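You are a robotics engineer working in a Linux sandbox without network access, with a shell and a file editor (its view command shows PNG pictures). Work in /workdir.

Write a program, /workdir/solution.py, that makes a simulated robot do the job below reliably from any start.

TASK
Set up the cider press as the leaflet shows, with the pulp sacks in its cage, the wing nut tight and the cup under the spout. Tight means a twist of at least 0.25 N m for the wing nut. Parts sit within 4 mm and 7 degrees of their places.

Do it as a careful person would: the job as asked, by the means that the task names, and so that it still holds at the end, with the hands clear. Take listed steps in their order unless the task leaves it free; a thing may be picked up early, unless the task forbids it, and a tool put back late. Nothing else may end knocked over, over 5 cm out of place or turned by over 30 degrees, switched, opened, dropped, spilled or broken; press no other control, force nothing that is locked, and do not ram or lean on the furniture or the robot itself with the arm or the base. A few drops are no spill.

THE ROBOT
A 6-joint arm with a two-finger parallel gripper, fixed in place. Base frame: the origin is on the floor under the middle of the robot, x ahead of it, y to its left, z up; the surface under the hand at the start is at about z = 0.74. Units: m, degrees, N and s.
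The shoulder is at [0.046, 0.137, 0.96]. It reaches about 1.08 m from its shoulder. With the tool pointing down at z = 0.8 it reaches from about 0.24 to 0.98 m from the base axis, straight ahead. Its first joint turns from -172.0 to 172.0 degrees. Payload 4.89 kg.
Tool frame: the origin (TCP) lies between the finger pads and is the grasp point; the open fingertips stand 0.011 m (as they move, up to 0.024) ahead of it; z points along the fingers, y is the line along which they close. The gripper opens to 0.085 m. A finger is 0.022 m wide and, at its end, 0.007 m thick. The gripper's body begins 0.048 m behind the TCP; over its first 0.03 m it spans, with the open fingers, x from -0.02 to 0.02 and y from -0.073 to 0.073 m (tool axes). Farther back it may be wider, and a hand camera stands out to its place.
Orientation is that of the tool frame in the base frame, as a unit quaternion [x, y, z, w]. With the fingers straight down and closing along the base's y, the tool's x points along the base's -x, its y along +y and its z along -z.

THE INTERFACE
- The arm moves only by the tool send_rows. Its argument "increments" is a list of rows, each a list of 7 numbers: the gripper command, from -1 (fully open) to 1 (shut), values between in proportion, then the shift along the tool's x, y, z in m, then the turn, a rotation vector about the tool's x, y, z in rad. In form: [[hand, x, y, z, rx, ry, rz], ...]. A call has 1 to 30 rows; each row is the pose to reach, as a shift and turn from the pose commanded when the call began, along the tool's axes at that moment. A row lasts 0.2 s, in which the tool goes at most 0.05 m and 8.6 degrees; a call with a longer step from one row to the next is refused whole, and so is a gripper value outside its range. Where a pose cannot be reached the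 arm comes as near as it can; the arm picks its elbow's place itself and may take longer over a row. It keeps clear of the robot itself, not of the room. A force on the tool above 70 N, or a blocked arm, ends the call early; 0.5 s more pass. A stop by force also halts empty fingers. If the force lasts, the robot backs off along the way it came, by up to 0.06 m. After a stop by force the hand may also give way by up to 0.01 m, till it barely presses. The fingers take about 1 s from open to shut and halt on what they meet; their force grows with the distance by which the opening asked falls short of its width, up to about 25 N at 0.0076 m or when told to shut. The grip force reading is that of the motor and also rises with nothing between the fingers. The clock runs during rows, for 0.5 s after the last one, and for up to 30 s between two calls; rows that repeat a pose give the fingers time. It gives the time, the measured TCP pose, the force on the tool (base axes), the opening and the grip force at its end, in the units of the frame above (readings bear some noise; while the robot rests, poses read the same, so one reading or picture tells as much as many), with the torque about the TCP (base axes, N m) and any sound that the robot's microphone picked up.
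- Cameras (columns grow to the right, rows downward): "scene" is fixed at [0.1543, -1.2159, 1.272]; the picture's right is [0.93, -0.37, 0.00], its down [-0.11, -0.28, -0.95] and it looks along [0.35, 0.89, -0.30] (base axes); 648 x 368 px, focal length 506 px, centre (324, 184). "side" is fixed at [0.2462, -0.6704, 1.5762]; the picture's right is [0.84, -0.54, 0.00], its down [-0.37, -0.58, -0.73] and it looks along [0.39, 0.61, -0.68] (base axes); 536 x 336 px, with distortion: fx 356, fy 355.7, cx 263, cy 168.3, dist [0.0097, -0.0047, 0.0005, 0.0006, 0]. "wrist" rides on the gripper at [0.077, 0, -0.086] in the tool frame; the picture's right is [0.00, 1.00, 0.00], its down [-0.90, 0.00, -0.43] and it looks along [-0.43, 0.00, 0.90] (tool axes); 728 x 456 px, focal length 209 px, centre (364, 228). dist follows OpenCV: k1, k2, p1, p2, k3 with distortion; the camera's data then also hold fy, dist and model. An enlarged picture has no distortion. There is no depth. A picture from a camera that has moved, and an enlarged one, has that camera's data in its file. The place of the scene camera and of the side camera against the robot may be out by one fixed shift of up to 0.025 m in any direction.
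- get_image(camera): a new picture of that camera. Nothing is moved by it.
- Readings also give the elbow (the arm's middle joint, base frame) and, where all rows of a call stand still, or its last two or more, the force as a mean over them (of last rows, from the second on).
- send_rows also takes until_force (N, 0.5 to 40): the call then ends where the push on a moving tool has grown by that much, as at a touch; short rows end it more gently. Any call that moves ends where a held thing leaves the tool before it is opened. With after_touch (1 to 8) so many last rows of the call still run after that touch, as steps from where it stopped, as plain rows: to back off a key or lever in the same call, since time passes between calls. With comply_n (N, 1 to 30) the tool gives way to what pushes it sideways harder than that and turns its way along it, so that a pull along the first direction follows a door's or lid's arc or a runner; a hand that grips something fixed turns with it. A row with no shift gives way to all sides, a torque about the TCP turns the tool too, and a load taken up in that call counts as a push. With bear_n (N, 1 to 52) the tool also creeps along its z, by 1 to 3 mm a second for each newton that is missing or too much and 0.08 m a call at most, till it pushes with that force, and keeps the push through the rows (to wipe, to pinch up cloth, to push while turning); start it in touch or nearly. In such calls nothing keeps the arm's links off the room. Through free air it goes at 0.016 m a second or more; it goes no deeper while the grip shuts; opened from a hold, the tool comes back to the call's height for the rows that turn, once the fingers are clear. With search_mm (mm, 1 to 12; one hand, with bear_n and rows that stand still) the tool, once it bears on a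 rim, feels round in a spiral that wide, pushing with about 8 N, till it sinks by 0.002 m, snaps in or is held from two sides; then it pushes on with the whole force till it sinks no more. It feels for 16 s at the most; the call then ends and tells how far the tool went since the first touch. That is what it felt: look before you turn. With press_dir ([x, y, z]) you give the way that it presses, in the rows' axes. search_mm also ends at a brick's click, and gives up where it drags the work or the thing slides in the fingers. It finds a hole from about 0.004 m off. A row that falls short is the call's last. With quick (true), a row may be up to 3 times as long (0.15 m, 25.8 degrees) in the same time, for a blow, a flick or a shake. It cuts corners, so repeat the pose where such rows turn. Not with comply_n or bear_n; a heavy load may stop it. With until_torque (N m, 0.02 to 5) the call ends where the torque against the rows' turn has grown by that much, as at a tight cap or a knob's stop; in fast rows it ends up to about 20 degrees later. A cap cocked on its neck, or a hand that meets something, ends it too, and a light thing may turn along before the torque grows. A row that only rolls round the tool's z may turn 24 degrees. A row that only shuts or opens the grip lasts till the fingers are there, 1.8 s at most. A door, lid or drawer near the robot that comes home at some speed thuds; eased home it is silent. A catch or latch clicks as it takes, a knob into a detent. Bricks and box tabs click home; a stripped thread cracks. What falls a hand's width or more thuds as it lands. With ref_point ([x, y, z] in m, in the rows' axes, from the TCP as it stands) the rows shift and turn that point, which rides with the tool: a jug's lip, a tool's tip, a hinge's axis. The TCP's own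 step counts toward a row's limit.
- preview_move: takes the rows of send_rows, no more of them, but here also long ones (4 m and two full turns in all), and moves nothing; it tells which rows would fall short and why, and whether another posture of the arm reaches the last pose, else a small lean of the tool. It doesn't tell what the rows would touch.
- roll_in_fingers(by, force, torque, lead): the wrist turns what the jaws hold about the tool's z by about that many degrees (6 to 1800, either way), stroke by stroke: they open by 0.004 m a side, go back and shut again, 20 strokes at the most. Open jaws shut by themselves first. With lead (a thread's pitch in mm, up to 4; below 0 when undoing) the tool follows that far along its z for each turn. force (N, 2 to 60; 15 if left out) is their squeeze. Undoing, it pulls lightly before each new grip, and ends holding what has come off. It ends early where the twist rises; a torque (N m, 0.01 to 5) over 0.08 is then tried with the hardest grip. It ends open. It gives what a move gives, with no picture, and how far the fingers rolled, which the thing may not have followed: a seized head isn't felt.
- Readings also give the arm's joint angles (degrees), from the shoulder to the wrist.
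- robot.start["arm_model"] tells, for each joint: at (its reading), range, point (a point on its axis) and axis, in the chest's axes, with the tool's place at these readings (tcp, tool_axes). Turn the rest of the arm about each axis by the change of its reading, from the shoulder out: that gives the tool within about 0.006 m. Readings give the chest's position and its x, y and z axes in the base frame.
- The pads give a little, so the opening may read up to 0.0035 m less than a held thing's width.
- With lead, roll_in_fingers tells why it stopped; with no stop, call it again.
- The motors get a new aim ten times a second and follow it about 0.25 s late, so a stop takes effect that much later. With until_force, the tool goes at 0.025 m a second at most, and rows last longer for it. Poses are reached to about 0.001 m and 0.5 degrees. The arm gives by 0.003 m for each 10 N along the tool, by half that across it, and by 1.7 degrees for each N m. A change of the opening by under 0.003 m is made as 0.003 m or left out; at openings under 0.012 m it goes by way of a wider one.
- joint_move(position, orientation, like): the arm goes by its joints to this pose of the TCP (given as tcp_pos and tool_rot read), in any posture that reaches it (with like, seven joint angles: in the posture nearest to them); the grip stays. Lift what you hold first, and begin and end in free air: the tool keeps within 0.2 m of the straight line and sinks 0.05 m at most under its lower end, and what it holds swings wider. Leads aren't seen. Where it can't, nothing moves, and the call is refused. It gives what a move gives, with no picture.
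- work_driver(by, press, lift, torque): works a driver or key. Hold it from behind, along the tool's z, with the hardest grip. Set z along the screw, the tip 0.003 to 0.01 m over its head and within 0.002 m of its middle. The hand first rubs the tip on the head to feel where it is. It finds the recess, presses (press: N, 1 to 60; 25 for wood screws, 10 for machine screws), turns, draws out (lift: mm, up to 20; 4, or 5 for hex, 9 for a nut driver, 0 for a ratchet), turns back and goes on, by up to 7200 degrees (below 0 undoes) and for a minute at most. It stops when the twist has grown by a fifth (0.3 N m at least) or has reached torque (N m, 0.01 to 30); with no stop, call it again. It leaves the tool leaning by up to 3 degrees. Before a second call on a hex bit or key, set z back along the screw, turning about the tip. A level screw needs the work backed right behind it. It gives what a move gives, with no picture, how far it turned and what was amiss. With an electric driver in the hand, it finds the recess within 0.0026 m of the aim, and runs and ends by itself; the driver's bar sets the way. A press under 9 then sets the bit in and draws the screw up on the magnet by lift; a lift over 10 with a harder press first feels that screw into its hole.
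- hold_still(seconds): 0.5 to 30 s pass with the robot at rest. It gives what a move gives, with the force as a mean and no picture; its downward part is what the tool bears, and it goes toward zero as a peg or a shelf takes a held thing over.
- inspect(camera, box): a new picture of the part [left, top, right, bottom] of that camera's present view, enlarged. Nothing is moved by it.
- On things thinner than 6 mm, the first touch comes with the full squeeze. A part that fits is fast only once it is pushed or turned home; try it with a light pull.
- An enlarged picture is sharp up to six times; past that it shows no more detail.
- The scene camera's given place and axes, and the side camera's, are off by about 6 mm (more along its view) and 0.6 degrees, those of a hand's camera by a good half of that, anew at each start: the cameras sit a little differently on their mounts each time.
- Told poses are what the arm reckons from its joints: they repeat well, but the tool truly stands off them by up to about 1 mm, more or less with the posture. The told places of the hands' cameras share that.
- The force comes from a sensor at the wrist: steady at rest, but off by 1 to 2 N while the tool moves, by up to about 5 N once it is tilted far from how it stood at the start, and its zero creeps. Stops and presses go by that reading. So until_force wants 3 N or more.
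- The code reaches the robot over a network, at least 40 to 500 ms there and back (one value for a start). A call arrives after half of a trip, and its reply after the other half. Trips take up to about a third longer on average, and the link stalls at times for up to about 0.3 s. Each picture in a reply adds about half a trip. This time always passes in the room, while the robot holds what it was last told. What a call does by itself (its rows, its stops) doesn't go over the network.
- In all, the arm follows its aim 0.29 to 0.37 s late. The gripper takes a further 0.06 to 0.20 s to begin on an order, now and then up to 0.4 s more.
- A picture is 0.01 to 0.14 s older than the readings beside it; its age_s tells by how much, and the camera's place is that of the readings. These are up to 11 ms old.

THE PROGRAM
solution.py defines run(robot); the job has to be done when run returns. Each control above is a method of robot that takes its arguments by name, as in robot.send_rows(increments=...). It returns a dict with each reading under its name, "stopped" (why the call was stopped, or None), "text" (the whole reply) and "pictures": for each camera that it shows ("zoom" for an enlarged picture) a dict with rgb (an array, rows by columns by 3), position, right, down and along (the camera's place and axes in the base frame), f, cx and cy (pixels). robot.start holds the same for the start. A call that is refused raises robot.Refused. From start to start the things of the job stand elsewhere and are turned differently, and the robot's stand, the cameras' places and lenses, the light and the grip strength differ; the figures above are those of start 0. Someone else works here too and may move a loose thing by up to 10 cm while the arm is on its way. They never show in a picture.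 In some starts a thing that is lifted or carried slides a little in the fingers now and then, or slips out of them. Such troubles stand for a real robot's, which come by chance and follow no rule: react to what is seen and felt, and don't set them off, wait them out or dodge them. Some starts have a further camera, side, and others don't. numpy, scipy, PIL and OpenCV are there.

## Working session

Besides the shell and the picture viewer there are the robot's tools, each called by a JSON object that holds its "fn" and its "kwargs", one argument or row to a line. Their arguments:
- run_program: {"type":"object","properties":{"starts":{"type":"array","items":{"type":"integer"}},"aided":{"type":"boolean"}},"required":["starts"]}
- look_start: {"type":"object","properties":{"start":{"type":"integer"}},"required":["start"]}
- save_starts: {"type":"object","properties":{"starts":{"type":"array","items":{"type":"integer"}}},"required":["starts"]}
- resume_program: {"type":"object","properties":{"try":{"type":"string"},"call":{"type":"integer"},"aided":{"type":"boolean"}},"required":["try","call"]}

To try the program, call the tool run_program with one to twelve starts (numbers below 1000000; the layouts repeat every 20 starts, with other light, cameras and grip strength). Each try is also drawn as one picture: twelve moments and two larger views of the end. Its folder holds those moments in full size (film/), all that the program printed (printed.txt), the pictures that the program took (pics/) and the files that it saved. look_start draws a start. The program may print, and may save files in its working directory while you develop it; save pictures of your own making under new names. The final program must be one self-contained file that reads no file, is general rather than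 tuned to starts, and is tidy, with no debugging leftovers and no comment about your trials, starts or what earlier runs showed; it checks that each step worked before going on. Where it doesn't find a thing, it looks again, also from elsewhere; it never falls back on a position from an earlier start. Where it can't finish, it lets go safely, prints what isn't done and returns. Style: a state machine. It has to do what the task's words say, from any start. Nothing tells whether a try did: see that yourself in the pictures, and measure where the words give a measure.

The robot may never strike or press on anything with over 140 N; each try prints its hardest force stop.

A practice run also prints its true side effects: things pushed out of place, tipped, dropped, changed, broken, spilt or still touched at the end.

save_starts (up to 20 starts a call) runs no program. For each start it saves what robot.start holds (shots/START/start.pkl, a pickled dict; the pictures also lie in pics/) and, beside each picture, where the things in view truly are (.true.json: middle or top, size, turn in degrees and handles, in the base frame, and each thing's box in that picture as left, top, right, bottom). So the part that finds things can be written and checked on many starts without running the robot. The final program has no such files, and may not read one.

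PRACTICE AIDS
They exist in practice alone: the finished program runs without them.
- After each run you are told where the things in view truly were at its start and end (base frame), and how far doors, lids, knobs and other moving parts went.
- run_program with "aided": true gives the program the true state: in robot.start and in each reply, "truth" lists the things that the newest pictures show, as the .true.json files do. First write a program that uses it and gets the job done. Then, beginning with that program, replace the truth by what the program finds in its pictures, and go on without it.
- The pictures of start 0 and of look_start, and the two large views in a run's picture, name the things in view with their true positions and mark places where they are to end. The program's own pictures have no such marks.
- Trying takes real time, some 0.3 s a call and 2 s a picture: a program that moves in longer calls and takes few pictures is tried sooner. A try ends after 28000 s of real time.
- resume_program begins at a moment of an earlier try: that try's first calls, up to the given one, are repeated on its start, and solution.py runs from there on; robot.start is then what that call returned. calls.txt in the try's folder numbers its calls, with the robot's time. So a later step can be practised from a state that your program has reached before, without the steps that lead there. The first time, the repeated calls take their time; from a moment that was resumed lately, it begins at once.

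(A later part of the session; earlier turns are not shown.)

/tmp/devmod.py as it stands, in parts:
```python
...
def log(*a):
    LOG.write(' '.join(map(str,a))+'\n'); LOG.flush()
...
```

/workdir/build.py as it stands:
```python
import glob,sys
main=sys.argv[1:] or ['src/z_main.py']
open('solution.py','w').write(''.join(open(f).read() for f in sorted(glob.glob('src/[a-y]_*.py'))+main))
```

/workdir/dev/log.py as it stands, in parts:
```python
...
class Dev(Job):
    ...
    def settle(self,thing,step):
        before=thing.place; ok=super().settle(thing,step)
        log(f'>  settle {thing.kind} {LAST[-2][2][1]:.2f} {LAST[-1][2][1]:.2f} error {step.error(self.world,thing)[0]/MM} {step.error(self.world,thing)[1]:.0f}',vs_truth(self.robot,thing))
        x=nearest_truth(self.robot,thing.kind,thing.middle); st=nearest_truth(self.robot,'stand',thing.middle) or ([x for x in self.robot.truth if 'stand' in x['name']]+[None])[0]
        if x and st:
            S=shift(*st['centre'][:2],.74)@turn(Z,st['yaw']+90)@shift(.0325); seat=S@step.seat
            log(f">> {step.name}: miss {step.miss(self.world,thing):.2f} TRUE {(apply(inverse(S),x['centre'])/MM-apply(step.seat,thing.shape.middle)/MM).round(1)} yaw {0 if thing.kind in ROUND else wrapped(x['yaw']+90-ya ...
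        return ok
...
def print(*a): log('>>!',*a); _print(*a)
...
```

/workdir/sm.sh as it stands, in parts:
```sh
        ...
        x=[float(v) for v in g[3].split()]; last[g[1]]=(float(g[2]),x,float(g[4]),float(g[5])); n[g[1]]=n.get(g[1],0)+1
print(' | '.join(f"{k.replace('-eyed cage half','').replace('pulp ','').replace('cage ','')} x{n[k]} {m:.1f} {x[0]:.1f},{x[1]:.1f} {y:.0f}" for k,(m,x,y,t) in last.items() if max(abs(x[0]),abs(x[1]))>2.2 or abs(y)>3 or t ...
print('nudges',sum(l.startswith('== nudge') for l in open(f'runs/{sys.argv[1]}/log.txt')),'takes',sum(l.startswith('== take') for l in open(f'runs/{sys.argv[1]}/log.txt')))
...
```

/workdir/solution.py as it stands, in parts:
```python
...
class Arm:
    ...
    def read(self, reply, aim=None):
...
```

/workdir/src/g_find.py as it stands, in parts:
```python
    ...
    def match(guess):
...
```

{"fn": "resume_program", "kwargs": {
  "try": "041_start9",
  "call": 463,
  "aided": true
}}

```text
start 9: the program ran to its end; ended at 745 s after 37 calls; force stops 0; side effects: cp sleeve was dropped, not set down; picture: runs/042_start9/film.png
truly, at the start (base frame, m): cider press stand middle [0.65, 0.095, 0.863], turned -90.0 degrees; drain disc middle [0.755, -0.11, 0.764], turned -90.0 degrees; spindle sleeve middle [0.763, 0.309, 0.794], turned 10.0 degrees; low eyed cage half middle [0.775, 0.432, 0.802], turned -93.0 degrees; high eyed cage half middle [0.658, 0.437, 0.802], turned -93.0 degrees; cage pin middle [0.797, 0.249, 0.798], turned -93.0 degrees; apple pulp sack middle [0.473, 0.565, 0.763], turned -116.0 degrees; half moon plank middle [0.614, -0.112, 0.767], turned -90.0 degrees; pressing block middle [0.534, -0.112, 0.765], turned 0.0 degrees; cage pin middle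 [0.747, 0.251, 0.798], turned -93.0 degrees; apple pulp sack middle [0.548, 0.325, 0.787], turned -93.0 degrees; half moon plank middle [0.614, -0.278, 0.767], turned -90.0 degrees; pressing block middle [0.44, -0.216, 0.753], turned -18.0 degrees; thrust plate middle [0.772, -0.244, 0.763], turned -111.0 degrees; cider cup middle [0.677, 0.289, 0.776], turned -23.0 degrees; wing nut middle [0.69, -0.28, 0.768], turned -90.0 degrees
truly, at the end (base frame, m): cider press stand middle [0.65, 0.095, 0.863], turned -90.0 degrees; drain disc middle [0.682, 0.094, 0.842], turned -91.0 degrees; spindle sleeve middle [0.682, 0.094, 0.896], turned -28.0 degrees; low eyed cage half middle [0.715, 0.094, 0.88], turned -91.0 degrees; high eyed cage half middle [0.648, 0.093, 0.88], turned 91.0 degrees; cage pin middle [0.682, 0.18, 0.898], turned 129.0 degrees; apple pulp sack middle [0.473, 0.565, 0.763], turned -116.0 degrees; half moon plank middle [0.614, -0.112, 0.767], turned -90.0 degrees; pressing block middle [0.534, -0.112, 0.765], turned 0.0 degrees; cage pin middle [0.805, 0.325, 0.758], turned -19.0 degrees; apple pulp sack middle [0.547, 0.325, 0.787], turned -93.0 degrees; half moon plank middle [0.614, -0.278, 0.767], turned -90.0 degrees; pressing block middle [0.44, -0.216, 0.753], turned -18.0 degrees; thrust plate middle [0.772, -0.244, 0.763], turned -111.0 degrees; cider cup middle [0.677, 0.288, 0.776], turned -23.0 degrees; wing nut middle [0.69, -0.28, 0.768], turned -90.0 degrees
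```

```bash
cd /workdir; grep -v '^  #' runs/042_start9/log.txt | cut -c1-170; ls runs/042_start9 | grep scan; python3 build.py; awk 'length>120' solution.py | wc -l; python3 -m pyflakes solution.py 2>&1 | head; python3 -c "
import ast;ast.parse(open('solution.py').read());print('ok')"; cp solution.py final_043.py
```

```text
>  found 
>  fit#482 sack x3 0.19 moved [ 2.  -1.2 -2.2] 5deg | truth d[-0.3 -0.8 -1.7] yaw -173 tilt 89/90
>  found 
>  found 
>  found pin[795, 252, 801]/1
scan_0473_0.jpg
scan_0482_0.jpg
scan_0492_0.jpg
scan_0501_0.jpg
0
python3.13: No module named pyflakes
ok
```

{"fn": "run_program", "kwargs": {
  "starts": [102,106,108,110]
}}

```text
start 102: the program ran to its end; ended at 1489 s after 779 calls; force stops 0; side effects: none; picture: runs/043_start102/film.png
truly, at the start (base frame, m): cider press stand middle [0.611, 0.053, 0.863], turned -90.0 degrees; drain disc middle [0.685, -0.135, 0.764], turned -178.0 degrees; spindle sleeve middle [0.627, 0.234, 0.794], turned 168.0 degrees; low eyed cage half middle [0.725, 0.345, 0.802], turned -80.0 degrees; high eyed cage half middle [0.602, 0.39, 0.802], turned -90.0 degrees; cage pin middle [0.749, 0.208, 0.798], turned -90.0 degrees; apple pulp sack middle [0.421, 0.485, 0.781], turned -8.0 degrees; half moon plank middle [0.564, -0.162, 0.767], turned -90.0 degrees; pressing block middle [0.484, -0.162, 0.765], turned 0.0 degrees; cage pin middle [0.699, 0.208, 0.798], turned -90.0 degrees; apple pulp sack middle [0.449, 0.271, 0.785], turned -13.0 degrees; half moon plank middle [0.564, -0.328, 0.767], turned -90.0 degrees; pressing block middle [0.474, -0.416, 0.763], turned -42.0 degrees; thrust plate middle [0.73, -0.33, 0.763], turned -90.0 degrees; cider cup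 middle [0.575, 0.21, 0.776], turned -90.0 degrees; wing nut middle [0.64, -0.33, 0.768], turned -90.0 degrees
truly, at the end (base frame, m): cider press stand middle [0.611, 0.053, 0.863], turned -90.0 degrees; drain disc middle [0.644, 0.053, 0.842], turned -144.0 degrees; spindle sleeve middle [0.643, 0.053, 0.896], turned 143.0 degrees; low eyed cage half middle [0.677, 0.054, 0.88], turned -90.0 degrees; high eyed cage half middle [0.61, 0.053, 0.88], turned 90.0 degrees; cage pin middle [0.644, 0.14, 0.898], turned 179.0 degrees; apple pulp sack middle [0.603, 0.053, 0.873], turned 90.0 degrees; half moon plank middle [0.674, 0.054, 0.923], turned -90.0 degrees; pressing block middle [0.643, 0.08, 0.935], turned 90.0 degrees; cage pin middle [0.644, -0.033, 0.898], turned -1.0 degrees; apple pulp sack middle [0.683, 0.055, 0.873], turned -87.0 degrees; half moon plank middle [0.611, 0.054, 0.923], turned 90.0 degrees; pressing block middle [0.642, 0.028, 0.935], turned 90.0 degrees; thrust plate middle [0.643, 0.054, 0.959], turned -60.0 degrees; cider cup middle [0.513, 0.054, 0.781], turned -89.0 degrees; wing nut middle [0.643, 0.053, 0.986], turned -101.0 degrees
The press is set up.

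start 106: the program ran to its end; ended at 1809 s after 855 calls; force stops 0; side effects: none; picture: runs/043_start106/film.png
truly, at the start (base frame, m): cider press stand middle [0.62, 0.152, 0.863], turned -90.0 degrees; drain disc middle [0.705, -0.06, 0.764], turned -90.0 degrees; spindle sleeve middle [0.481, 0.392, 0.794], turned 177.0 degrees; low eyed cage half middle [0.719, 0.49, 0.802], turned -90.0 degrees; high eyed cage half middle [0.602, 0.49, 0.802], turned -90.0 degrees; cage pin middle [0.75, 0.308, 0.798], turned -90.0 degrees; apple pulp sack middle [0.406, 0.522, 0.775], turned -93.0 degrees; half moon plank middle [0.564, -0.062, 0.767], turned -90.0 degrees; pressing block middle [0.484, -0.062, 0.765], turned 0.0 degrees; cage pin middle [0.7, 0.308, 0.798], turned -90.0 degrees; apple pulp sack middle [0.473, 0.317, 0.787], turned -30.0 degrees; half moon plank middle [0.564, -0.228, 0.767], turned -90.0 degrees; pressing block middle [0.386, -0.179, 0.753], turned -100.0 degrees; thrust plate middle [0.738, -0.317, 0.761], turned -100.0 degrees; cider cup middle [0.586, 0.327, 0.776], turned 59.0 degrees; wing nut middle [0.64, -0.23, 0.768], turned -90.0 degrees
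truly, at the end (base frame, m): cider press stand middle [0.62, 0.152, 0.863], turned -90.0 degrees; drain disc middle [0.651, 0.153, 0.842], turned -66.0 degrees; spindle sleeve middle [0.651, 0.153, 0.896], turned 140.0 degrees; low eyed cage half middle [0.685, 0.153, 0.88], turned -89.0 degrees; high eyed cage half middle [0.618, 0.153, 0.88], turned 91.0 degrees; cage pin middle [0.651, 0.239, 0.898], turned -178.0 degrees; apple pulp sack middle [0.614, 0.153, 0.873], turned 91.0 degrees; half moon plank middle [0.684, 0.153, 0.923], turned -89.0 degrees; pressing block middle [0.651, 0.178, 0.935], turned 90.0 degrees; cage pin middle [0.653, 0.067, 0.898], turned -11.0 degrees; apple pulp sack middle [0.689, 0.155, 0.873], turned -91.0 degrees; half moon plank middle [0.619, 0.151, 0.923], turned 90.0 degrees; pressing block middle [0.652, 0.125, 0.935], turned -90.0 degrees; thrust plate middle [0.652, 0.152, 0.959], turned -70.0 degrees; cider cup middle [0.523, 0.15, 0.781], turned 31.0 degrees; wing nut middle [0.652, 0.153, 0.986], turned -98.0 degrees
drain disc: the part has been moved
far plank: the part has slipped out of the fingers
The press is set up.

start 108: the program ran to its end; ended at 1667 s after 899 calls; force stops 0; side effects: none; picture: runs/043_start108/film.png
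truly, at the start (base frame, m): cider press stand middle [0.602, -0.001, 0.863], turned -89.0 degrees; drain disc middle [0.705, -0.21, 0.764], turned -90.0 degrees; spindle sleeve middle [0.671, 0.218, 0.794], turned -83.0 degrees; low eyed cage half middle [0.719, 0.34, 0.802], turned -90.0 degrees; high eyed cage half middle [0.602, 0.34, 0.802], turned -90.0 degrees; cage pin middle [0.749, 0.158, 0.798], turned -90.0 degrees; apple pulp sack middle [0.475, 0.421, 0.787], turned 13.0 degrees; half moon plank middle [0.564, -0.212, 0.767], turned -90.0 degrees; pressing block middle [0.484, -0.212, 0.765], turned 0.0 degrees; cage pin middle [0.699, 0.158, 0.798], turned -90.0 degrees; apple pulp sack middle [0.43, 0.23, 0.783], turned -27.0 degrees; half moon plank middle [0.561, -0.362, 0.767], turned 98.0 degrees; pressing block middle [0.492, -0.351, 0.765], turned 176.0 degrees; thrust plate middle [0.73, -0.38, 0.763], turned -90.0 degrees; cider cup middle [0.589, 0.172, 0.776], turned 70.0 degrees; wing nut middle [0.644, -0.338, 0.768], turned -71.0 degrees
truly, at the end (base frame, m): cider press stand middle [0.602, -0.001, 0.863], turned -89.0 degrees; drain disc middle [0.632, 0.0, 0.842], turned -82.0 degrees; spindle sleeve middle [0.633, 0.0, 0.896], turned -105.0 degrees; low eyed cage half middle [0.667, 0.001, 0.88], turned -89.0 degrees; high eyed cage half middle [0.6, -0.001, 0.88], turned 92.0 degrees; cage pin middle [0.631, 0.087, 0.898], turned -179.0 degrees; apple pulp sack middle [0.67, 0.0, 0.873], turned -89.0 degrees; half moon plank middle [0.602, 0.0, 0.923], turned 91.0 degrees; pressing block middle [0.633, 0.026, 0.935], turned 91.0 degrees; cage pin middle [0.636, -0.087, 0.898], turned 2.0 degrees; apple pulp sack middle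 [0.595, 0.0, 0.873], turned 92.0 degrees; half moon plank middle [0.666, 0.0, 0.923], turned -89.0 degrees; pressing block middle [0.634, -0.027, 0.935], turned -89.0 degrees; thrust plate middle [0.634, 0.0, 0.959], turned -59.0 degrees; cider cup middle [0.504, -0.002, 0.781], turned 72.0 degrees; wing nut middle [0.634, 0.0, 0.986], turned -66.0 degrees
near plank: the part has been moved
The press is set up.

start 110: the program ran to its end; ended at 1559 s after 808 calls; force stops 0; side effects: none; picture: runs/043_start110/film.png
truly, at the start (base frame, m): cider press stand middle [0.711, 0.001, 0.863], turned -91.0 degrees; drain disc middle [0.805, -0.21, 0.764], turned -90.0 degrees; spindle sleeve middle [0.799, 0.221, 0.794], turned -4.0 degrees; low eyed cage half middle [0.819, 0.34, 0.802], turned -90.0 degrees; high eyed cage half middle [0.702, 0.34, 0.802], turned -90.0 degrees; cage pin middle [0.849, 0.158, 0.798], turned -90.0 degrees; apple pulp sack middle [0.511, 0.357, 0.78], turned 11.0 degrees; half moon plank middle [0.664, -0.212, 0.767], turned -90.0 degrees; pressing block middle [0.584, -0.212, 0.765], turned 0.0 degrees; cage pin middle [0.799, 0.158, 0.798], turned -90.0 degrees; apple pulp sack middle [0.567, 0.222, 0.787], turned -45.0 degrees; half moon plank middle [0.664, -0.378, 0.767], turned -90.0 degrees; pressing block middle [0.491, -0.346, 0.753], turned 28.0 degrees; thrust plate middle [0.83, -0.38, 0.763], turned -90.0 degrees; cider cup middle [0.719, 0.147, 0.776], turned -87.0 degrees; wing nut middle [0.74, -0.38, 0.768], turned -90.0 degrees
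truly, at the end (base frame, m): cider press stand middle [0.711, 0.001, 0.863], turned -91.0 degrees; drain disc middle [0.744, 0.001, 0.842], turned -85.0 degrees; spindle sleeve middle [0.744, 0.001, 0.896], turned -26.0 degrees; low eyed cage half middle [0.778, -0.001, 0.88], turned -91.0 degrees; high eyed cage half middle [0.711, 0.001, 0.88], turned 88.0 degrees; cage pin middle [0.742, -0.087, 0.898], turned 9.0 degrees; apple pulp sack middle [0.782, 0.0, 0.873], turned -89.0 degrees; half moon plank middle [0.711, 0.001, 0.923], turned 89.0 degrees; pressing block middle [0.742, 0.026, 0.935], turned 89.0 degrees; cage pin middle [0.747, 0.087, 0.898], turned 178.0 degrees; apple pulp sack middle [0.706, 0.003, 0.873], turned 92.0 degrees; half moon plank middle [0.775, -0.001, 0.923], turned -91.0 degrees; pressing block middle [0.742, -0.026, 0.935], turned 89.0 degrees; thrust plate middle [0.744, 0.0, 0.959], turned -60.0 degrees; cider cup middle [0.613, 0.002, 0.781], turned -29.0 degrees; wing nut middle [0.743, 0.0, 0.986], turned -96.0 degrees
drain disc: the part has been moved
The press is set up.
```

```bash
cd /workdir; python3 ev.py <<'E'
102: 611 53 863 -90;644 53 842 0;643 53 896 0;677 54 880 -90;610 53 880 90;644 140 898 0;603 53 873 90;674 54 923 -90;643 80 935 90;644 -33 898 0;683 55 873 -87;611 54 923 90;642 28 935 90;643 54 959 0;513 54 781 0;643 53 986 0
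106: 620 152 863 -90;651 153 842 0;651 153 896 0;685 153 880 -89;618 153 880 91;651 239 898 0;614 153 873 91;684 153 923 -89;651 178 935 90;653 67 898 0;689 155 873 -91;619 151 923 90;652 125 935 -90;652 152 959 0;523 150 781 0;652 153 986 0
108: 602 -1 863 -89;632 0 842 0;633 0 896 0;667 1 880 -89;600 -1 880 92;631 87 898 0;670 0 873 -89;602 0 923 91;633 26 935 91;636 -87 898 0;595 0 873 92;666 0 923 -89;634 -27 935 -89;634 0 959 0;504 -2 781 0;634 0 986 0
110: 711 1 863 -91;744 1 842 0;744 1 896 0;778 -1 880 -91;711 1 880 88;742 -87 898 0;782 0 873 -89;711 1 923 89;742 26 935 89;747 87 898 0;706 3 873 92;775 -1 923 -91;742 -26 935 89;744 0 959 0;613 2 781 0;743 0 986 0
E
```

```text
102 worst sack 2.7mm sack 1.8mm block 1.7mm | turn sack 3
106 worst sack 3.2mm pin 2.1mm cup 2.0mm | turn low 1
108 worst sack 2.2mm disc 2.0mm pin 1.6mm | turn high 1
110 worst pin 2.5mm sack 2.2mm high 2.0mm | turn sack 3
```

```bash
cd /workdir; python3 - <<'E'
import glob,re,numpy as np
from collections import defaultdict
D=defaultdict(list); A=defaultdict(list)
for f in sorted(glob.glob('runs/03[5-8]*/log.txt'))+glob.glob('runs/041*/log.txt'):
    last={}
    for l in open(f):
        g=re.match(r'>> (.*): miss (\S+) TRUE \[(.*)\] yaw (\S+) tilt (\S+)',l)
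        if g: last[g[1]]=(float(g[2]),np.array(g[3].split(),float),float(g[4]),float(g[5]),f[5:16])
    for k,v in last.items():
        if v[0]<=0.71 or 'pin' in k: D[k.split()[-1]].append((np.linalg.norm(v[1]),v[0]*4,abs(v[2]),v[4]))
for k,v in D.items():
    d=np.array([x[0] for x in v]); print(k,len(v),'mean %.1f'%d.mean(),'top',[(round(x[0],1),round(x[1],1),x[3]) for x in sorted(v)[::-1][:4]],'yaw',max(x[2] for x in v))
E
```

```text
disc 26 mean 0.8 top [(np.float64(1.8), 0.8, '037_start82'), (np.float64(1.6), 1.2, '035_start80'), (np.float64(1.5), 0.8, '038_start97'), (np.float64(1.1), 1.6, '038_start84')] yaw 2.0
sleeve 26 mean 0.9 top [(np.float64(1.7), 1.1, '038_start97'), (np.float64(1.6), 0.8, '035_start80'), (np.float64(1.6), 0.7, '036_start81'), (np.float64(1.1), 1.2, '038_start84')] yaw 0.0
half 49 mean 1.4 top [(np.float64(4.1), 2.4, '036_start81'), (np.float64(3.7), 2.1, '038_start97'), (np.float64(2.7), 1.8, '037_start90'), (np.float64(2.7), 2.4, '035_start83')] yaw 1.0
pin 50 mean 1.8 top [(np.float64(3.3), 1.6, '035_start83'), (np.float64(2.8), 1.7, '037_start90'), (np.float64(2.7), 2.7, '036_start85'), (np.float64(2.7), 1.8, '038_start84')] yaw 0.0
sack 41 mean 1.7 top [(np.float64(3.0), 2.4, '036_start87'), (np.float64(2.9), 2.8, '036_start89'), (np.float64(2.9), 2.4, '035_start94'), (np.float64(2.7), 1.9, '038_start98')] yaw 4.0
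plank 42 mean 1.2 top [(np.float64(2.8), 1.0, '038_start98'), (np.float64(2.3), 2.0, '037_start90'), (np.float64(2.3), 1.2, '038_start98'), (np.float64(2.1), 1.3, '036_start85')] yaw 1.0
block 41 mean 1.2 top [(np.float64(2.5), 1.7, '038_start96'), (np.float64(2.2), 1.4, '038_start98'), (np.float64(2.1), 1.5, '038_start98'), (np.float64(2.1), 1.4, '036_start89')] yaw 1.0
plate 20 mean 1.0 top [(np.float64(1.8), 1.0, '038_start84'), (np.float64(1.6), 0.5, '036_start81'), (np.float64(1.6), 0.3, '038_start88'), (np.float64(1.5), 0.8, '038_start97')] yaw 0.0
nut 20 mean 0.7 top [(np.float64(1.5), 0.5, '038_start97'), (np.float64(0.7), 0.8, '036_start81'), (np.float64(0.7), 0.7, '038_start88'), (np.float64(0.7), 0.6, '036_start90')] yaw 0.0
cup 20 mean 1.1 top [(np.float64(3.0), 1.2, '035_start86'), (np.float64(1.9), 2.2, '037_start99'), (np.float64(1.9), 0.7, '038_start96'), (np.float64(1.7), 0.9, '035_start80')] yaw 0.0
```

```bash
cd /workdir; for r in 036_start81 038_start97 037_start90 035_start83; do echo $r; grep -E -B1 '^>> (high|low)' runs/$r/log.txt | grep -v '^--' | paste - - | sed 's/>  settle//; s/-eyed cage half//; s/| truth/|/; s/tilt [0-9./]*//g' | tail -8 | cut -c1-170; done
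```

```text
036_start81
 high half 0.34 0.35 error [-0.5 -0.8 -0.2] -1 | d[1.2 0.8 0.1] yaw -0 	>> high: miss 0.43 TRUE [-1.5 -0.   0. ] yaw -1  t1063
 low half 0.37 0.37 error [ 1.3  0.9 -0.3] -0 | d[-0.1  0.4  0. ] yaw -0 	>> low: miss 0.42 TRUE [0.6 0.2 0. ] yaw 0  t1063
 high half 0.32 0.32 error [ 1.1 -1.9 -0.1] -0 | d[1.7 0.1 0.1] yaw -1 	>> high: miss 0.55 TRUE [-3.6  1.9  0. ] yaw 0  t1207
 low half 0.35 0.35 error [ 1.4  0.9 -0.3] 0 | d[-0.   0.4  0.1] yaw -0 	>> low: miss 0.43 TRUE [0.6 0.2 0. ] yaw 0  t1207
 high half 0.30 0.30 error [ 1.2 -1.9 -0.2] -0 | d[1.6 0.  0.1] yaw -1 	>> high: miss 0.57 TRUE [-3.6  1.9  0. ] yaw 0  t1273
 low half 0.31 0.31 error [ 1.4  0.8 -0.4] 0 | d[-0.   0.3  0. ] yaw -0 	>> low: miss 0.42 TRUE [0.6 0.2 0. ] yaw 0  t1273
 high half 0.31 0.32 error [ 1.1 -2.1 -0.1] -0 | d[1.6 0.2 0.1] yaw -1 	>> high: miss 0.60 TRUE [-3.6  1.9  0. ] yaw 0  t1336
 low half 0.28 0.28 error [ 1.5  0.9 -0.3] -0 | d[0.1 0.3 0. ] yaw -0 	>> low: miss 0.46 TRUE [0.6 0.2 0. ] yaw 0  t1336
038_start97
 low half 0.33 0.33 error [ 0.3 -0.3 -0.3] -1 | d[ 0.2 -0.3 -0. ] yaw 0 	>> low: miss 0.30 TRUE [-0.4 -0.3  0. ] yaw -1  t593
 high half 0.33 0.33 error [ 0.5 -1.1 -0.2] -0 | d[ 1.5  0.9 -0.1] yaw -0 	>> high: miss 0.32 TRUE [-2.5  0.1  0. ] yaw 0  t593
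 high half 0.34 0.34 error [ 1.2 -1.4 -0. ] 0 | d[1.7 0.2 0.1] yaw -0 	>> high: miss 0.50 TRUE [-3.5  1.1  0. ] yaw 0  t750
 low half 0.33 0.33 error [ 0.4 -0.1 -0.2] -0 | d[ 0.2 -0.2  0. ] yaw 0 	>> low: miss 0.31 TRUE [-0.4 -0.3  0. ] yaw -1  t750
 high half 0.34 0.34 error [ 1.1 -1.4  0. ] 0 | d[1.8 0.2 0.1] yaw -0 	>> high: miss 0.46 TRUE [-3.5  1.1  0. ] yaw 0  t819
 low half 0.32 0.32 error [ 0.4 -0.2 -0.2] -1 | d[ 0.3 -0.3  0.1] yaw 0 	>> low: miss 0.31 TRUE [-0.4 -0.3  0. ] yaw -1  t819
 high half 0.36 0.37 error [ 1.2 -1.6 -0.1] 0 | d[1.8 0.3 0. ] yaw -0 	>> high: miss 0.52 TRUE [-3.5  1.1  0. ] yaw 0  t883
 low half 0.36 0.36 error [ 0.4  0.1 -0.2] -0 | d[0.3 0.  0. ] yaw 0 	>> low: miss 0.31 TRUE [-0.4 -0.3  0. ] yaw -1  t883
037_start90
 low half 0.29 0.29 error [ 2.1 -0.2 -0.2] -0 | d[0.6 0.7 0.8] yaw -0 	>> low: miss 0.58 TRUE [ 2.6 -0.8  0. ] yaw 0  t729
 high half 0.28 0.28 error [ 0.1  0.1 -0. ] 0 | d[1.6 0.1 0.9] yaw 0 	>> high: miss 0.17 TRUE [-0.5 -0.   0. ] yaw 0  t729
 low half 0.27 0.28 error [ 2.   0.  -0.2] 0 | d[0.6 0.9 0.9] yaw -0 	>> low: miss 0.55 TRUE [ 2.6 -0.8  0. ] yaw 0  t791
 high half 0.30 0.30 error [ 0.1 -0.7  0. ] 1 | d[1.5 0.9 0.9] yaw -0 	>> high: miss 0.50 TRUE [-0.5 -0.   0. ] yaw 1  t791
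 low half 0.25 0.25 error [ 2.  -0.3 -0.2] -0 | d[0.6 0.6 0.9] yaw -0 	>> low: miss 0.54 TRUE [ 2.6 -0.8  0. ] yaw 0  t848
 high half 0.28 0.28 error [ 0.1 -0.4 -0. ] 1 | d[1.6 0.6 0.9] yaw -0 	>> high: miss 0.46 TRUE [-0.5 -0.   0. ] yaw 1  t848
 low half 0.30 0.31 error [ 1.6 -0.3 -0.2] -0 | d[0.1 0.5 0.9] yaw -0 	>> low: miss 0.46 TRUE [ 2.6 -0.8  0. ] yaw 0  t914
 high half 0.31 0.31 error [ 0.4 -0.5  0. ] 1 | d[1.2 0.6 0.9] yaw -0 	>> high: miss 0.53 TRUE [-0.5 -0.   0. ] yaw 1  t914
035_start83
 high half 0.24 error [ 2.   1.4 -0.1] -0 | d[ 0.8 -0.3  0.3] yaw 1 	>> high: miss 0.62 TRUE [-2.5 -1.   0. ] yaw 0  t732
 low half 0.29 error [-0.5 -0.9 -0.2] -1 | d[0.1 0.  0.4] yaw 1 	>> low: miss 0.43 TRUE [-0.4  0.   0. ] yaw -1  t732
 high half 0.25 error [ 1.6  1.7 -0.1] 0 | d[ 1.1 -0.6  0.3] yaw 1 	>> high: miss 0.62 TRUE [-2.5 -1.   0. ] yaw 0  t777
 low half 0.30 error [-0.1 -0.9 -0.3] -1 | d[-0.5  0.   0.3] yaw 1 	>> low: miss 0.33 TRUE [0.6 0.  0. ] yaw -1  t777
 high half 0.23 error [ 1.7  1.8 -0. ] 0 | d[ 1.  -0.7  0.4] yaw 1 	>> high: miss 0.66 TRUE [-2.5 -1.   0. ] yaw 0  t843
 low half 0.28 error [-0.1 -0.9 -0.2] -1 | d[-0.5 -0.   0.4] yaw 1 	>> low: miss 0.34 TRUE [0.6 0.  0. ] yaw -1  t843
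 high half 0.24 error [1.6 1.5 0.1] 0 | d[ 1.1 -0.4  0.5] yaw 1 	>> high: miss 0.61 TRUE [-2.5 -1.   0. ] yaw 0  t906
 low half 0.32 error [-0.2 -0.5 -0.1] -1 | d[-0.6  0.5  0.5] yaw 1 	>> low: miss 0.31 TRUE [0.6 0.  0. ] yaw -1  t906
```

{"fn": "run_program", "kwargs": {
  "starts": [111,114,115,116]
}}

```text
start 111: the program ran to its end; ended at 1750 s after 930 calls; force stops 0; side effects: none; picture: runs/044_start111/film.png
truly, at the start (base frame, m): cider press stand middle [0.6, 0.145, 0.863], turned -90.0 degrees; drain disc middle [0.705, -0.06, 0.764], turned -90.0 degrees; spindle sleeve middle [0.728, 0.352, 0.794], turned -15.0 degrees; low eyed cage half middle [0.719, 0.49, 0.802], turned -90.0 degrees; high eyed cage half middle [0.608, 0.536, 0.802], turned -92.0 degrees; cage pin middle [0.75, 0.308, 0.798], turned -90.0 degrees; apple pulp sack middle [0.463, 0.536, 0.787], turned 128.0 degrees; half moon plank middle [0.564, -0.062, 0.767], turned -90.0 degrees; pressing block middle [0.484, -0.062, 0.765], turned 0.0 degrees; cage pin middle [0.7, 0.308, 0.798], turned -90.0 degrees; apple pulp sack middle [0.497, 0.373, 0.787], turned -90.0 degrees; half moon plank middle [0.564, -0.228, 0.767], turned -90.0 degrees; pressing block middle [0.385, -0.118, 0.753], turned -88.0 degrees; thrust plate middle [0.731, -0.28, 0.763], turned -65.0 degrees; cider cup middle [0.575, 0.31, 0.776], turned -90.0 degrees; wing nut middle [0.64, -0.23, 0.768], turned -90.0 degrees
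truly, at the end (base frame, m): cider press stand middle [0.6, 0.145, 0.863], turned -90.0 degrees; drain disc middle [0.633, 0.145, 0.842], turned -61.0 degrees; spindle sleeve middle [0.632, 0.145, 0.896], turned -56.0 degrees; low eyed cage half middle [0.667, 0.144, 0.88], turned -90.0 degrees; high eyed cage half middle [0.598, 0.145, 0.88], turned 90.0 degrees; cage pin middle [0.632, 0.058, 0.898], turned -2.0 degrees; apple pulp sack middle [0.672, 0.144, 0.873], turned -90.0 degrees; half moon plank middle [0.601, 0.144, 0.923], turned 90.0 degrees; pressing block middle [0.633, 0.171, 0.935], turned 89.0 degrees; cage pin middle [0.632, 0.232, 0.898], turned -179.0 degrees; apple pulp sack middle [0.596, 0.144, 0.873], turned 89.0 degrees; half moon plank middle [0.665, 0.144, 0.923], turned -90.0 degrees; pressing block middle [0.633, 0.118, 0.935], turned -91.0 degrees; thrust plate middle [0.633, 0.146, 0.959], turned -35.0 degrees; cider cup middle [0.503, 0.144, 0.781], turned -89.0 degrees; wing nut middle [0.632, 0.145, 0.986], turned -103.0 degrees
near plank: the part has slipped out of the fingers
The press is set up.

start 114: the program ran to its end; ended at 1602 s after 821 calls; force stops 0; side effects: none; picture: runs/044_start114/film.png
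truly, at the start (base frame, m): cider press stand middle [0.7, 0.145, 0.863], turned -90.0 degrees; drain disc middle [0.791, -0.053, 0.764], turned -173.0 degrees; spindle sleeve middle [0.812, 0.35, 0.794], turned 65.0 degrees; low eyed cage half middle [0.821, 0.528, 0.802], turned 75.0 degrees; high eyed cage half middle [0.673, 0.547, 0.802], turned -93.0 degrees; cage pin middle [0.851, 0.297, 0.798], turned -89.0 degrees; apple pulp sack middle [0.516, 0.501, 0.775], turned -87.0 degrees; half moon plank middle [0.664, -0.062, 0.767], turned -90.0 degrees; pressing block middle [0.584, -0.062, 0.765], turned 0.0 degrees; cage pin middle [0.801, 0.297, 0.798], turned -89.0 degrees; apple pulp sack middle [0.537, 0.33, 0.783], turned -124.0 degrees; half moon plank middle [0.654, -0.28, 0.767], turned 67.0 degrees; pressing block middle [0.54, -0.226, 0.753], turned 179.0 degrees; thrust plate middle [0.831, -0.183, 0.763], turned 176.0 degrees; cider cup middle [0.749, 0.358, 0.776], turned 14.0 degrees; wing nut middle [0.74, -0.23, 0.768], turned -90.0 degrees
truly, at the end (base frame, m): cider press stand middle [0.7, 0.145, 0.863], turned -90.0 degrees; drain disc middle [0.732, 0.145, 0.842], turned -147.0 degrees; spindle sleeve middle [0.732, 0.145, 0.896], turned 66.0 degrees; low eyed cage half middle [0.765, 0.145, 0.88], turned -90.0 degrees; high eyed cage half middle [0.698, 0.145, 0.88], turned 90.0 degrees; cage pin middle [0.731, 0.058, 0.898], turned 0.0 degrees; apple pulp sack middle [0.77, 0.145, 0.873], turned -89.0 degrees; half moon plank middle [0.699, 0.145, 0.923], turned 90.0 degrees; pressing block middle [0.73, 0.172, 0.935], turned 90.0 degrees; cage pin middle [0.732, 0.232, 0.898], turned 179.0 degrees; apple pulp sack middle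 [0.694, 0.145, 0.873], turned 92.0 degrees; half moon plank middle [0.763, 0.145, 0.923], turned -90.0 degrees; pressing block middle [0.732, 0.119, 0.935], turned -90.0 degrees; thrust plate middle [0.731, 0.144, 0.959], turned -158.0 degrees; cider cup middle [0.602, 0.144, 0.781], turned 73.0 degrees; wing nut middle [0.732, 0.145, 0.986], turned -99.0 degrees
The press is set up.

start 115: the program ran to its end; ended at 1661 s after 873 calls; force stops 0; side effects: none; picture: runs/044_start115/film.png
truly, at the start (base frame, m): cider press stand middle [0.7, 0.145, 0.863], turned -90.0 degrees; drain disc middle [0.805, -0.06, 0.764], turned -90.0 degrees; spindle sleeve middle [0.774, 0.364, 0.794], turned -79.0 degrees; low eyed cage half middle [0.81, 0.504, 0.802], turned -88.0 degrees; high eyed cage half middle [0.693, 0.5, 0.802], turned -88.0 degrees; cage pin middle [0.847, 0.324, 0.798], turned -88.0 degrees; apple pulp sack middle [0.567, 0.567, 0.787], turned -164.0 degrees; half moon plank middle [0.664, -0.062, 0.767], turned -90.0 degrees; pressing block middle [0.584, -0.062, 0.765], turned 0.0 degrees; cage pin middle [0.797, 0.322, 0.798], turned -88.0 degrees; apple pulp sack middle [0.577, 0.356, 0.787], turned 116.0 degrees; half moon plank middle [0.664, -0.228, 0.767], turned -90.0 degrees; pressing block middle [0.568, -0.172, 0.765], turned 65.0 degrees; thrust plate middle [0.838, -0.239, 0.763], turned 5.0 degrees; cider cup middle [0.694, 0.307, 0.776], turned 18.0 degrees; wing nut middle [0.74, -0.23, 0.768], turned -90.0 degrees
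truly, at the end (base frame, m): cider press stand middle [0.7, 0.145, 0.863], turned -90.0 degrees; drain disc middle [0.732, 0.145, 0.842], turned -84.0 degrees; spindle sleeve middle [0.732, 0.145, 0.896], turned -108.0 degrees; low eyed cage half middle [0.766, 0.144, 0.88], turned -90.0 degrees; high eyed cage half middle [0.697, 0.145, 0.88], turned 91.0 degrees; cage pin middle [0.731, 0.232, 0.898], turned -177.0 degrees; apple pulp sack middle [0.694, 0.144, 0.873], turned 92.0 degrees; half moon plank middle [0.699, 0.145, 0.923], turned 90.0 degrees; pressing block middle [0.732, 0.171, 0.935], turned 90.0 degrees; cage pin middle [0.732, 0.058, 0.898], turned 10.0 degrees; apple pulp sack middle [0.771, 0.144, 0.873], turned -90.0 degrees; half moon plank middle [0.764, 0.145, 0.923], turned -90.0 degrees; pressing block middle [0.732, 0.118, 0.935], turned 90.0 degrees; thrust plate middle [0.733, 0.145, 0.959], turned 34.0 degrees; cider cup middle [0.602, 0.144, 0.781], turned 48.0 degrees; wing nut middle [0.732, 0.145, 0.986], turned -95.0 degrees
low-eyed cage half: the part has been moved
low-eyed cage half: the part does not come up as it should
The press is set up.

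start 116: the program ran to its end; ended at 1778 s after 849 calls; force stops 0; side effects: none; picture: runs/044_start116/film.png
truly, at the start (base frame, m): cider press stand middle [0.7, -0.005, 0.863], turned -90.0 degrees; drain disc middle [0.779, -0.222, 0.764], turned 94.0 degrees; spindle sleeve middle [0.763, 0.206, 0.794], turned -67.0 degrees; low eyed cage half middle [0.812, 0.353, 0.802], turned -88.0 degrees; high eyed cage half middle [0.695, 0.348, 0.802], turned -88.0 degrees; cage pin middle [0.85, 0.173, 0.798], turned -88.0 degrees; apple pulp sack middle [0.521, 0.438, 0.783], turned -32.0 degrees; half moon plank middle [0.664, -0.212, 0.767], turned -90.0 degrees; pressing block middle [0.584, -0.212, 0.765], turned 0.0 degrees; cage pin middle [0.8, 0.171, 0.798], turned -88.0 degrees; apple pulp sack middle [0.578, 0.194, 0.787], turned -110.0 degrees; half moon plank middle [0.664, -0.378, 0.767], turned -90.0 degrees; pressing block middle [0.544, -0.41, 0.753], turned 180.0 degrees; thrust plate middle [0.828, -0.409, 0.763], turned 110.0 degrees; cider cup middle [0.689, 0.207, 0.776], turned -81.0 degrees; wing nut middle [0.74, -0.38, 0.768], turned -90.0 degrees
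truly, at the end (base frame, m): cider press stand middle [0.7, -0.005, 0.863], turned -90.0 degrees; drain disc middle [0.731, -0.005, 0.842], turned 101.0 degrees; spindle sleeve middle [0.731, -0.005, 0.896], turned -52.0 degrees; low eyed cage half middle [0.766, -0.005, 0.88], turned -90.0 degrees; high eyed cage half middle [0.698, -0.005, 0.88], turned 89.0 degrees; cage pin middle [0.731, -0.092, 0.898], turned 3.0 degrees; apple pulp sack middle [0.769, -0.006, 0.873], turned -92.0 degrees; half moon plank middle [0.699, -0.006, 0.923], turned 90.0 degrees; pressing block middle [0.73, -0.032, 0.935], turned 90.0 degrees; cage pin middle [0.733, 0.082, 0.898], turned -177.0 degrees; apple pulp sack middle [0.693, -0.006, 0.873], turned 90.0 degrees; half moon plank middle [0.763, -0.005, 0.923], turned -90.0 degrees; pressing block middle [0.732, 0.021, 0.935], turned -90.0 degrees; thrust plate middle [0.732, -0.006, 0.959], turned 139.0 degrees; cider cup middle [0.603, -0.005, 0.781], turned -80.0 degrees; wing nut middle [0.732, -0.005, 0.986], turned -97.0 degrees
The press is set up.
```

```bash
cd /workdir; cmp solution.py final_043.py && echo same; python3 ev.py <<'E'
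111: 600 145 863 -90;633 145 842 0;632 145 896 0;667 144 880 -90;598 145 880 90;632 58 898 0;672 144 873 -90;601 144 923 90;633 171 935 89;632 232 898 0;596 144 873 89;665 144 923 -90;633 118 935 -91;633 146 959 0;503 144 781 0;632 145 986 0
114: 700 145 863 -90;732 145 842 0;732 145 896 0;765 145 880 -90;698 145 880 90;731 58 898 0;770 145 873 -89;699 145 923 90;730 172 935 90;732 232 898 0;694 145 873 92;763 145 923 -90;732 119 935 -90;731 144 959 0;602 144 781 0;732 145 986 0
115: 700 145 863 -90;732 145 842 0;732 145 896 0;766 144 880 -90;697 145 880 91;731 232 898 0;694 144 873 92;699 145 923 90;732 171 935 90;732 58 898 0;771 144 873 -90;764 145 923 -90;732 118 935 90;733 145 959 0;602 144 781 0;732 145 986 0
116: 700 -5 863 -90;731 -5 842 0;731 -5 896 0;766 -5 880 -90;698 -5 880 89;731 -92 898 0;769 -6 873 -92;699 -6 923 90;730 -32 935 90;733 82 898 0;693 -6 873 90;763 -5 923 -90;732 21 935 -90;732 -6 959 0;603 -5 781 0;732 -5 986 0
E
```

```text
same
111 worst sack 2.4mm sack 2.1mm plank 1.6mm | turn block 1
114 worst block 2.1mm plate 1.4mm plank 1.2mm | turn sack 2
115 worst sack 1.3mm cup 1.2mm sack 1.0mm | turn sack 2
116 worst block 2.1mm sack 1.6mm sack 1.3mm | turn sack 2
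```

{"fn": "run_program", "kwargs": {
  "starts": [117,118,119,120]
}}

```text
start 117: the program ran to its end; ended at 1425 s after 759 calls; force stops 0; side effects: none; picture: runs/045_start117/film.png
truly, at the start (base frame, m): cider press stand middle [0.602, 0.046, 0.863], turned -88.0 degrees; drain disc middle [0.705, -0.16, 0.764], turned -90.0 degrees; spindle sleeve middle [0.66, 0.251, 0.794], turned 1.0 degrees; low eyed cage half middle [0.719, 0.39, 0.802], turned -90.0 degrees; high eyed cage half middle [0.602, 0.39, 0.802], turned -90.0 degrees; cage pin middle [0.749, 0.208, 0.798], turned -90.0 degrees; apple pulp sack middle [0.412, 0.443, 0.775], turned -21.0 degrees; half moon plank middle [0.564, -0.162, 0.767], turned -90.0 degrees; pressing block middle [0.484, -0.162, 0.765], turned 0.0 degrees; cage pin middle [0.699, 0.208, 0.798], turned -90.0 degrees; apple pulp sack middle [0.405, 0.268, 0.763], turned -99.0 degrees; half moon plank middle [0.515, -0.32, 0.767], turned 56.0 degrees; pressing block middle [0.401, -0.352, 0.753], turned 147.0 degrees; thrust plate middle [0.729, -0.301, 0.763], turned -100.0 degrees; cider cup middle [0.575, 0.21, 0.776], turned -90.0 degrees; wing nut middle [0.63, -0.384, 0.768], turned 93.0 degrees
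truly, at the end (base frame, m): cider press stand middle [0.602, 0.046, 0.863], turned -88.0 degrees; drain disc middle [0.635, 0.047, 0.842], turned -88.0 degrees; spindle sleeve middle [0.634, 0.047, 0.896], turned -21.0 degrees; low eyed cage half middle [0.668, 0.049, 0.88], turned -87.0 degrees; high eyed cage half middle [0.6, 0.046, 0.88], turned 91.0 degrees; cage pin middle [0.636, -0.04, 0.898], turned 0.0 degrees; apple pulp sack middle [0.674, 0.047, 0.873], turned -91.0 degrees; half moon plank middle [0.603, 0.046, 0.923], turned 92.0 degrees; pressing block middle [0.633, 0.073, 0.935], turned 92.0 degrees; cage pin middle [0.631, 0.134, 0.898], turned -179.0 degrees; apple pulp sack middle [0.597, 0.045, 0.873], turned 92.0 degrees; half moon plank middle [0.667, 0.048, 0.923], turned -88.0 degrees; pressing block middle [0.635, 0.02, 0.935], turned -88.0 degrees; thrust plate middle [0.635, 0.047, 0.959], turned -68.0 degrees; cider cup middle [0.505, 0.043, 0.781], turned -88.0 degrees; wing nut middle [0.634, 0.047, 0.986], turned 89.0 degrees
drain disc: the part has been moved
The press is set up.

start 118: the program ran to its end; ended at 1479 s after 871 calls; force stops 0; side effects: none; picture: runs/045_start118/film.png
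truly, at the start (base frame, m): cider press stand middle [0.7, -0.005, 0.863], turned -90.0 degrees; drain disc middle [0.805, -0.21, 0.764], turned -90.0 degrees; spindle sleeve middle [0.778, 0.204, 0.794], turned 42.0 degrees; low eyed cage half middle [0.819, 0.34, 0.802], turned -90.0 degrees; high eyed cage half middle [0.68, 0.397, 0.802], turned 99.0 degrees; cage pin middle [0.85, 0.158, 0.798], turned -90.0 degrees; apple pulp sack middle [0.498, 0.462, 0.763], turned 56.0 degrees; half moon plank middle [0.664, -0.212, 0.767], turned -90.0 degrees; pressing block middle [0.584, -0.212, 0.765], turned 0.0 degrees; cage pin middle [0.799, 0.158, 0.798], turned -90.0 degrees; apple pulp sack middle [0.542, 0.177, 0.784], turned -29.0 degrees; half moon plank middle [0.655, -0.353, 0.767], turned -90.0 degrees; pressing block middle [0.511, -0.317, 0.753], turned 113.0 degrees; thrust plate middle [0.83, -0.38, 0.763], turned -90.0 degrees; cider cup middle [0.675, 0.16, 0.776], turned -90.0 degrees; wing nut middle [0.74, -0.38, 0.768], turned -90.0 degrees
truly, at the end (base frame, m): cider press stand middle [0.7, -0.005, 0.863], turned -90.0 degrees; drain disc middle [0.732, -0.006, 0.842], turned -89.0 degrees; spindle sleeve middle [0.733, -0.005, 0.896], turned 48.0 degrees; low eyed cage half middle [0.766, -0.005, 0.88], turned -89.0 degrees; high eyed cage half middle [0.698, -0.005, 0.88], turned 90.0 degrees; cage pin middle [0.732, 0.081, 0.898], turned -176.0 degrees; apple pulp sack middle [0.693, -0.007, 0.873], turned 90.0 degrees; half moon plank middle [0.765, -0.005, 0.923], turned -90.0 degrees; pressing block middle [0.733, -0.032, 0.935], turned 90.0 degrees; cage pin middle [0.732, -0.093, 0.898], turned -10.0 degrees; apple pulp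 sack middle [0.769, -0.006, 0.873], turned -92.0 degrees; half moon plank middle [0.7, -0.005, 0.923], turned 90.0 degrees; pressing block middle [0.732, 0.021, 0.935], turned 90.0 degrees; thrust plate middle [0.732, -0.005, 0.959], turned -59.0 degrees; cider cup middle [0.602, -0.006, 0.781], turned -90.0 degrees; wing nut middle [0.732, -0.005, 0.986], turned -96.0 degrees
near plank: the part has slipped out of the fingers
The press is set up.

start 119: the program ran to its end; ended at 1785 s after 948 calls; force stops 0; side effects: none; picture: runs/045_start119/film.png
truly, at the start (base frame, m): cider press stand middle [0.627, 0.001, 0.863], turned -90.0 degrees; drain disc middle [0.705, -0.21, 0.764], turned -90.0 degrees; spindle sleeve middle [0.716, 0.198, 0.794], turned 156.0 degrees; low eyed cage half middle [0.721, 0.392, 0.802], turned 83.0 degrees; high eyed cage half middle [0.582, 0.354, 0.802], turned 88.0 degrees; cage pin middle [0.749, 0.158, 0.798], turned -90.0 degrees; apple pulp sack middle [0.421, 0.369, 0.782], turned 2.0 degrees; half moon plank middle [0.564, -0.212, 0.767], turned -90.0 degrees; pressing block middle [0.484, -0.212, 0.765], turned 0.0 degrees; cage pin middle [0.699, 0.158, 0.798], turned -90.0 degrees; apple pulp sack middle [0.396, 0.204, 0.763], turned -67.0 degrees; half moon plank middle [0.569, -0.357, 0.767], turned 81.0 degrees; pressing block middle [0.394, -0.33, 0.753], turned -33.0 degrees; thrust plate middle [0.73, -0.38, 0.763], turned -90.0 degrees; cider cup middle [0.575, 0.16, 0.776], turned -90.0 degrees; wing nut middle [0.64, -0.38, 0.768], turned -90.0 degrees
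truly, at the end (base frame, m): cider press stand middle [0.627, 0.001, 0.863], turned -90.0 degrees; drain disc middle [0.66, 0.001, 0.842], turned -65.0 degrees; spindle sleeve middle [0.658, 0.001, 0.896], turned 123.0 degrees; low eyed cage half middle [0.692, 0.001, 0.88], turned -90.0 degrees; high eyed cage half middle [0.624, 0.0, 0.88], turned 90.0 degrees; cage pin middle [0.657, -0.087, 0.898], turned -11.0 degrees; apple pulp sack middle [0.698, -0.001, 0.873], turned -93.0 degrees; half moon plank middle [0.691, 0.001, 0.923], turned -89.0 degrees; pressing block middle [0.657, 0.026, 0.935], turned 89.0 degrees; cage pin middle [0.658, 0.086, 0.898], turned -89.0 degrees; apple pulp sack middle [0.621, -0.001, 0.873], turned 89.0 degrees; half moon plank middle [0.625, 0.001, 0.923], turned 90.0 degrees; pressing block middle [0.658, -0.026, 0.935], turned 90.0 degrees; thrust plate middle [0.658, 0.001, 0.959], turned -61.0 degrees; cider cup middle [0.53, 0.0, 0.781], turned -118.0 degrees; wing nut middle [0.659, 0.001, 0.986], turned -101.0 degrees
drain disc: the part has slipped out of the fingers
drain disc: the part has been moved
far plank: the part has slipped out of the fingers
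cup: the stand has been moved
The press is set up.

start 120: the program ran to its end; ended at 1691 s after 918 calls; force stops 0; side effects: none; picture: runs/045_start120/film.png
truly, at the start (base frame, m): cider press stand middle [0.661, 0.045, 0.863], turned -91.0 degrees; drain disc middle [0.755, -0.161, 0.764], turned -90.0 degrees; spindle sleeve middle [0.707, 0.276, 0.794], turned 112.0 degrees; low eyed cage half middle [0.754, 0.404, 0.802], turned -87.0 degrees; high eyed cage half middle [0.637, 0.398, 0.802], turned -87.0 degrees; cage pin middle [0.794, 0.224, 0.798], turned -87.0 degrees; apple pulp sack middle [0.448, 0.427, 0.78], turned 3.0 degrees; half moon plank middle [0.614, -0.162, 0.767], turned -90.0 degrees; pressing block middle [0.534, -0.162, 0.765], turned 0.0 degrees; cage pin middle [0.744, 0.222, 0.798], turned -87.0 degrees; apple pulp sack middle [0.435, 0.212, 0.763], turned -65.0 degrees; half moon plank middle [0.613, -0.328, 0.767], turned -90.0 degrees; pressing block middle [0.486, -0.294, 0.76], turned -36.0 degrees; thrust plate middle [0.772, -0.427, 0.759], turned -54.0 degrees; cider cup middle [0.633, 0.236, 0.776], turned 19.0 degrees; wing nut middle [0.68, -0.38, 0.768], turned 91.0 degrees
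truly, at the end (base frame, m): cider press stand middle [0.661, 0.045, 0.863], turned -91.0 degrees; drain disc middle [0.691, 0.045, 0.842], turned -63.0 degrees; spindle sleeve middle [0.692, 0.045, 0.896], turned 77.0 degrees; low eyed cage half middle [0.727, 0.043, 0.88], turned -92.0 degrees; high eyed cage half middle [0.659, 0.046, 0.88], turned 88.0 degrees; cage pin middle [0.696, 0.131, 0.898], turned -179.0 degrees; apple pulp sack middle [0.73, 0.041, 0.873], turned -95.0 degrees; half moon plank middle [0.725, 0.044, 0.923], turned -92.0 degrees; pressing block middle [0.693, 0.071, 0.935], turned 88.0 degrees; cage pin middle [0.69, -0.042, 0.898], turned 2.0 degrees; apple pulp sack middle [0.655, 0.045, 0.873], turned 88.0 degrees; half moon plank middle [0.661, 0.046, 0.923], turned 88.0 degrees; pressing block middle [0.692, 0.018, 0.935], turned -92.0 degrees; thrust plate middle [0.693, 0.044, 0.959], turned -27.0 degrees; cider cup middle [0.564, 0.049, 0.781], turned 18.0 degrees; wing nut middle [0.693, 0.045, 0.986], turned 83.0 degrees
The press is set up.
```

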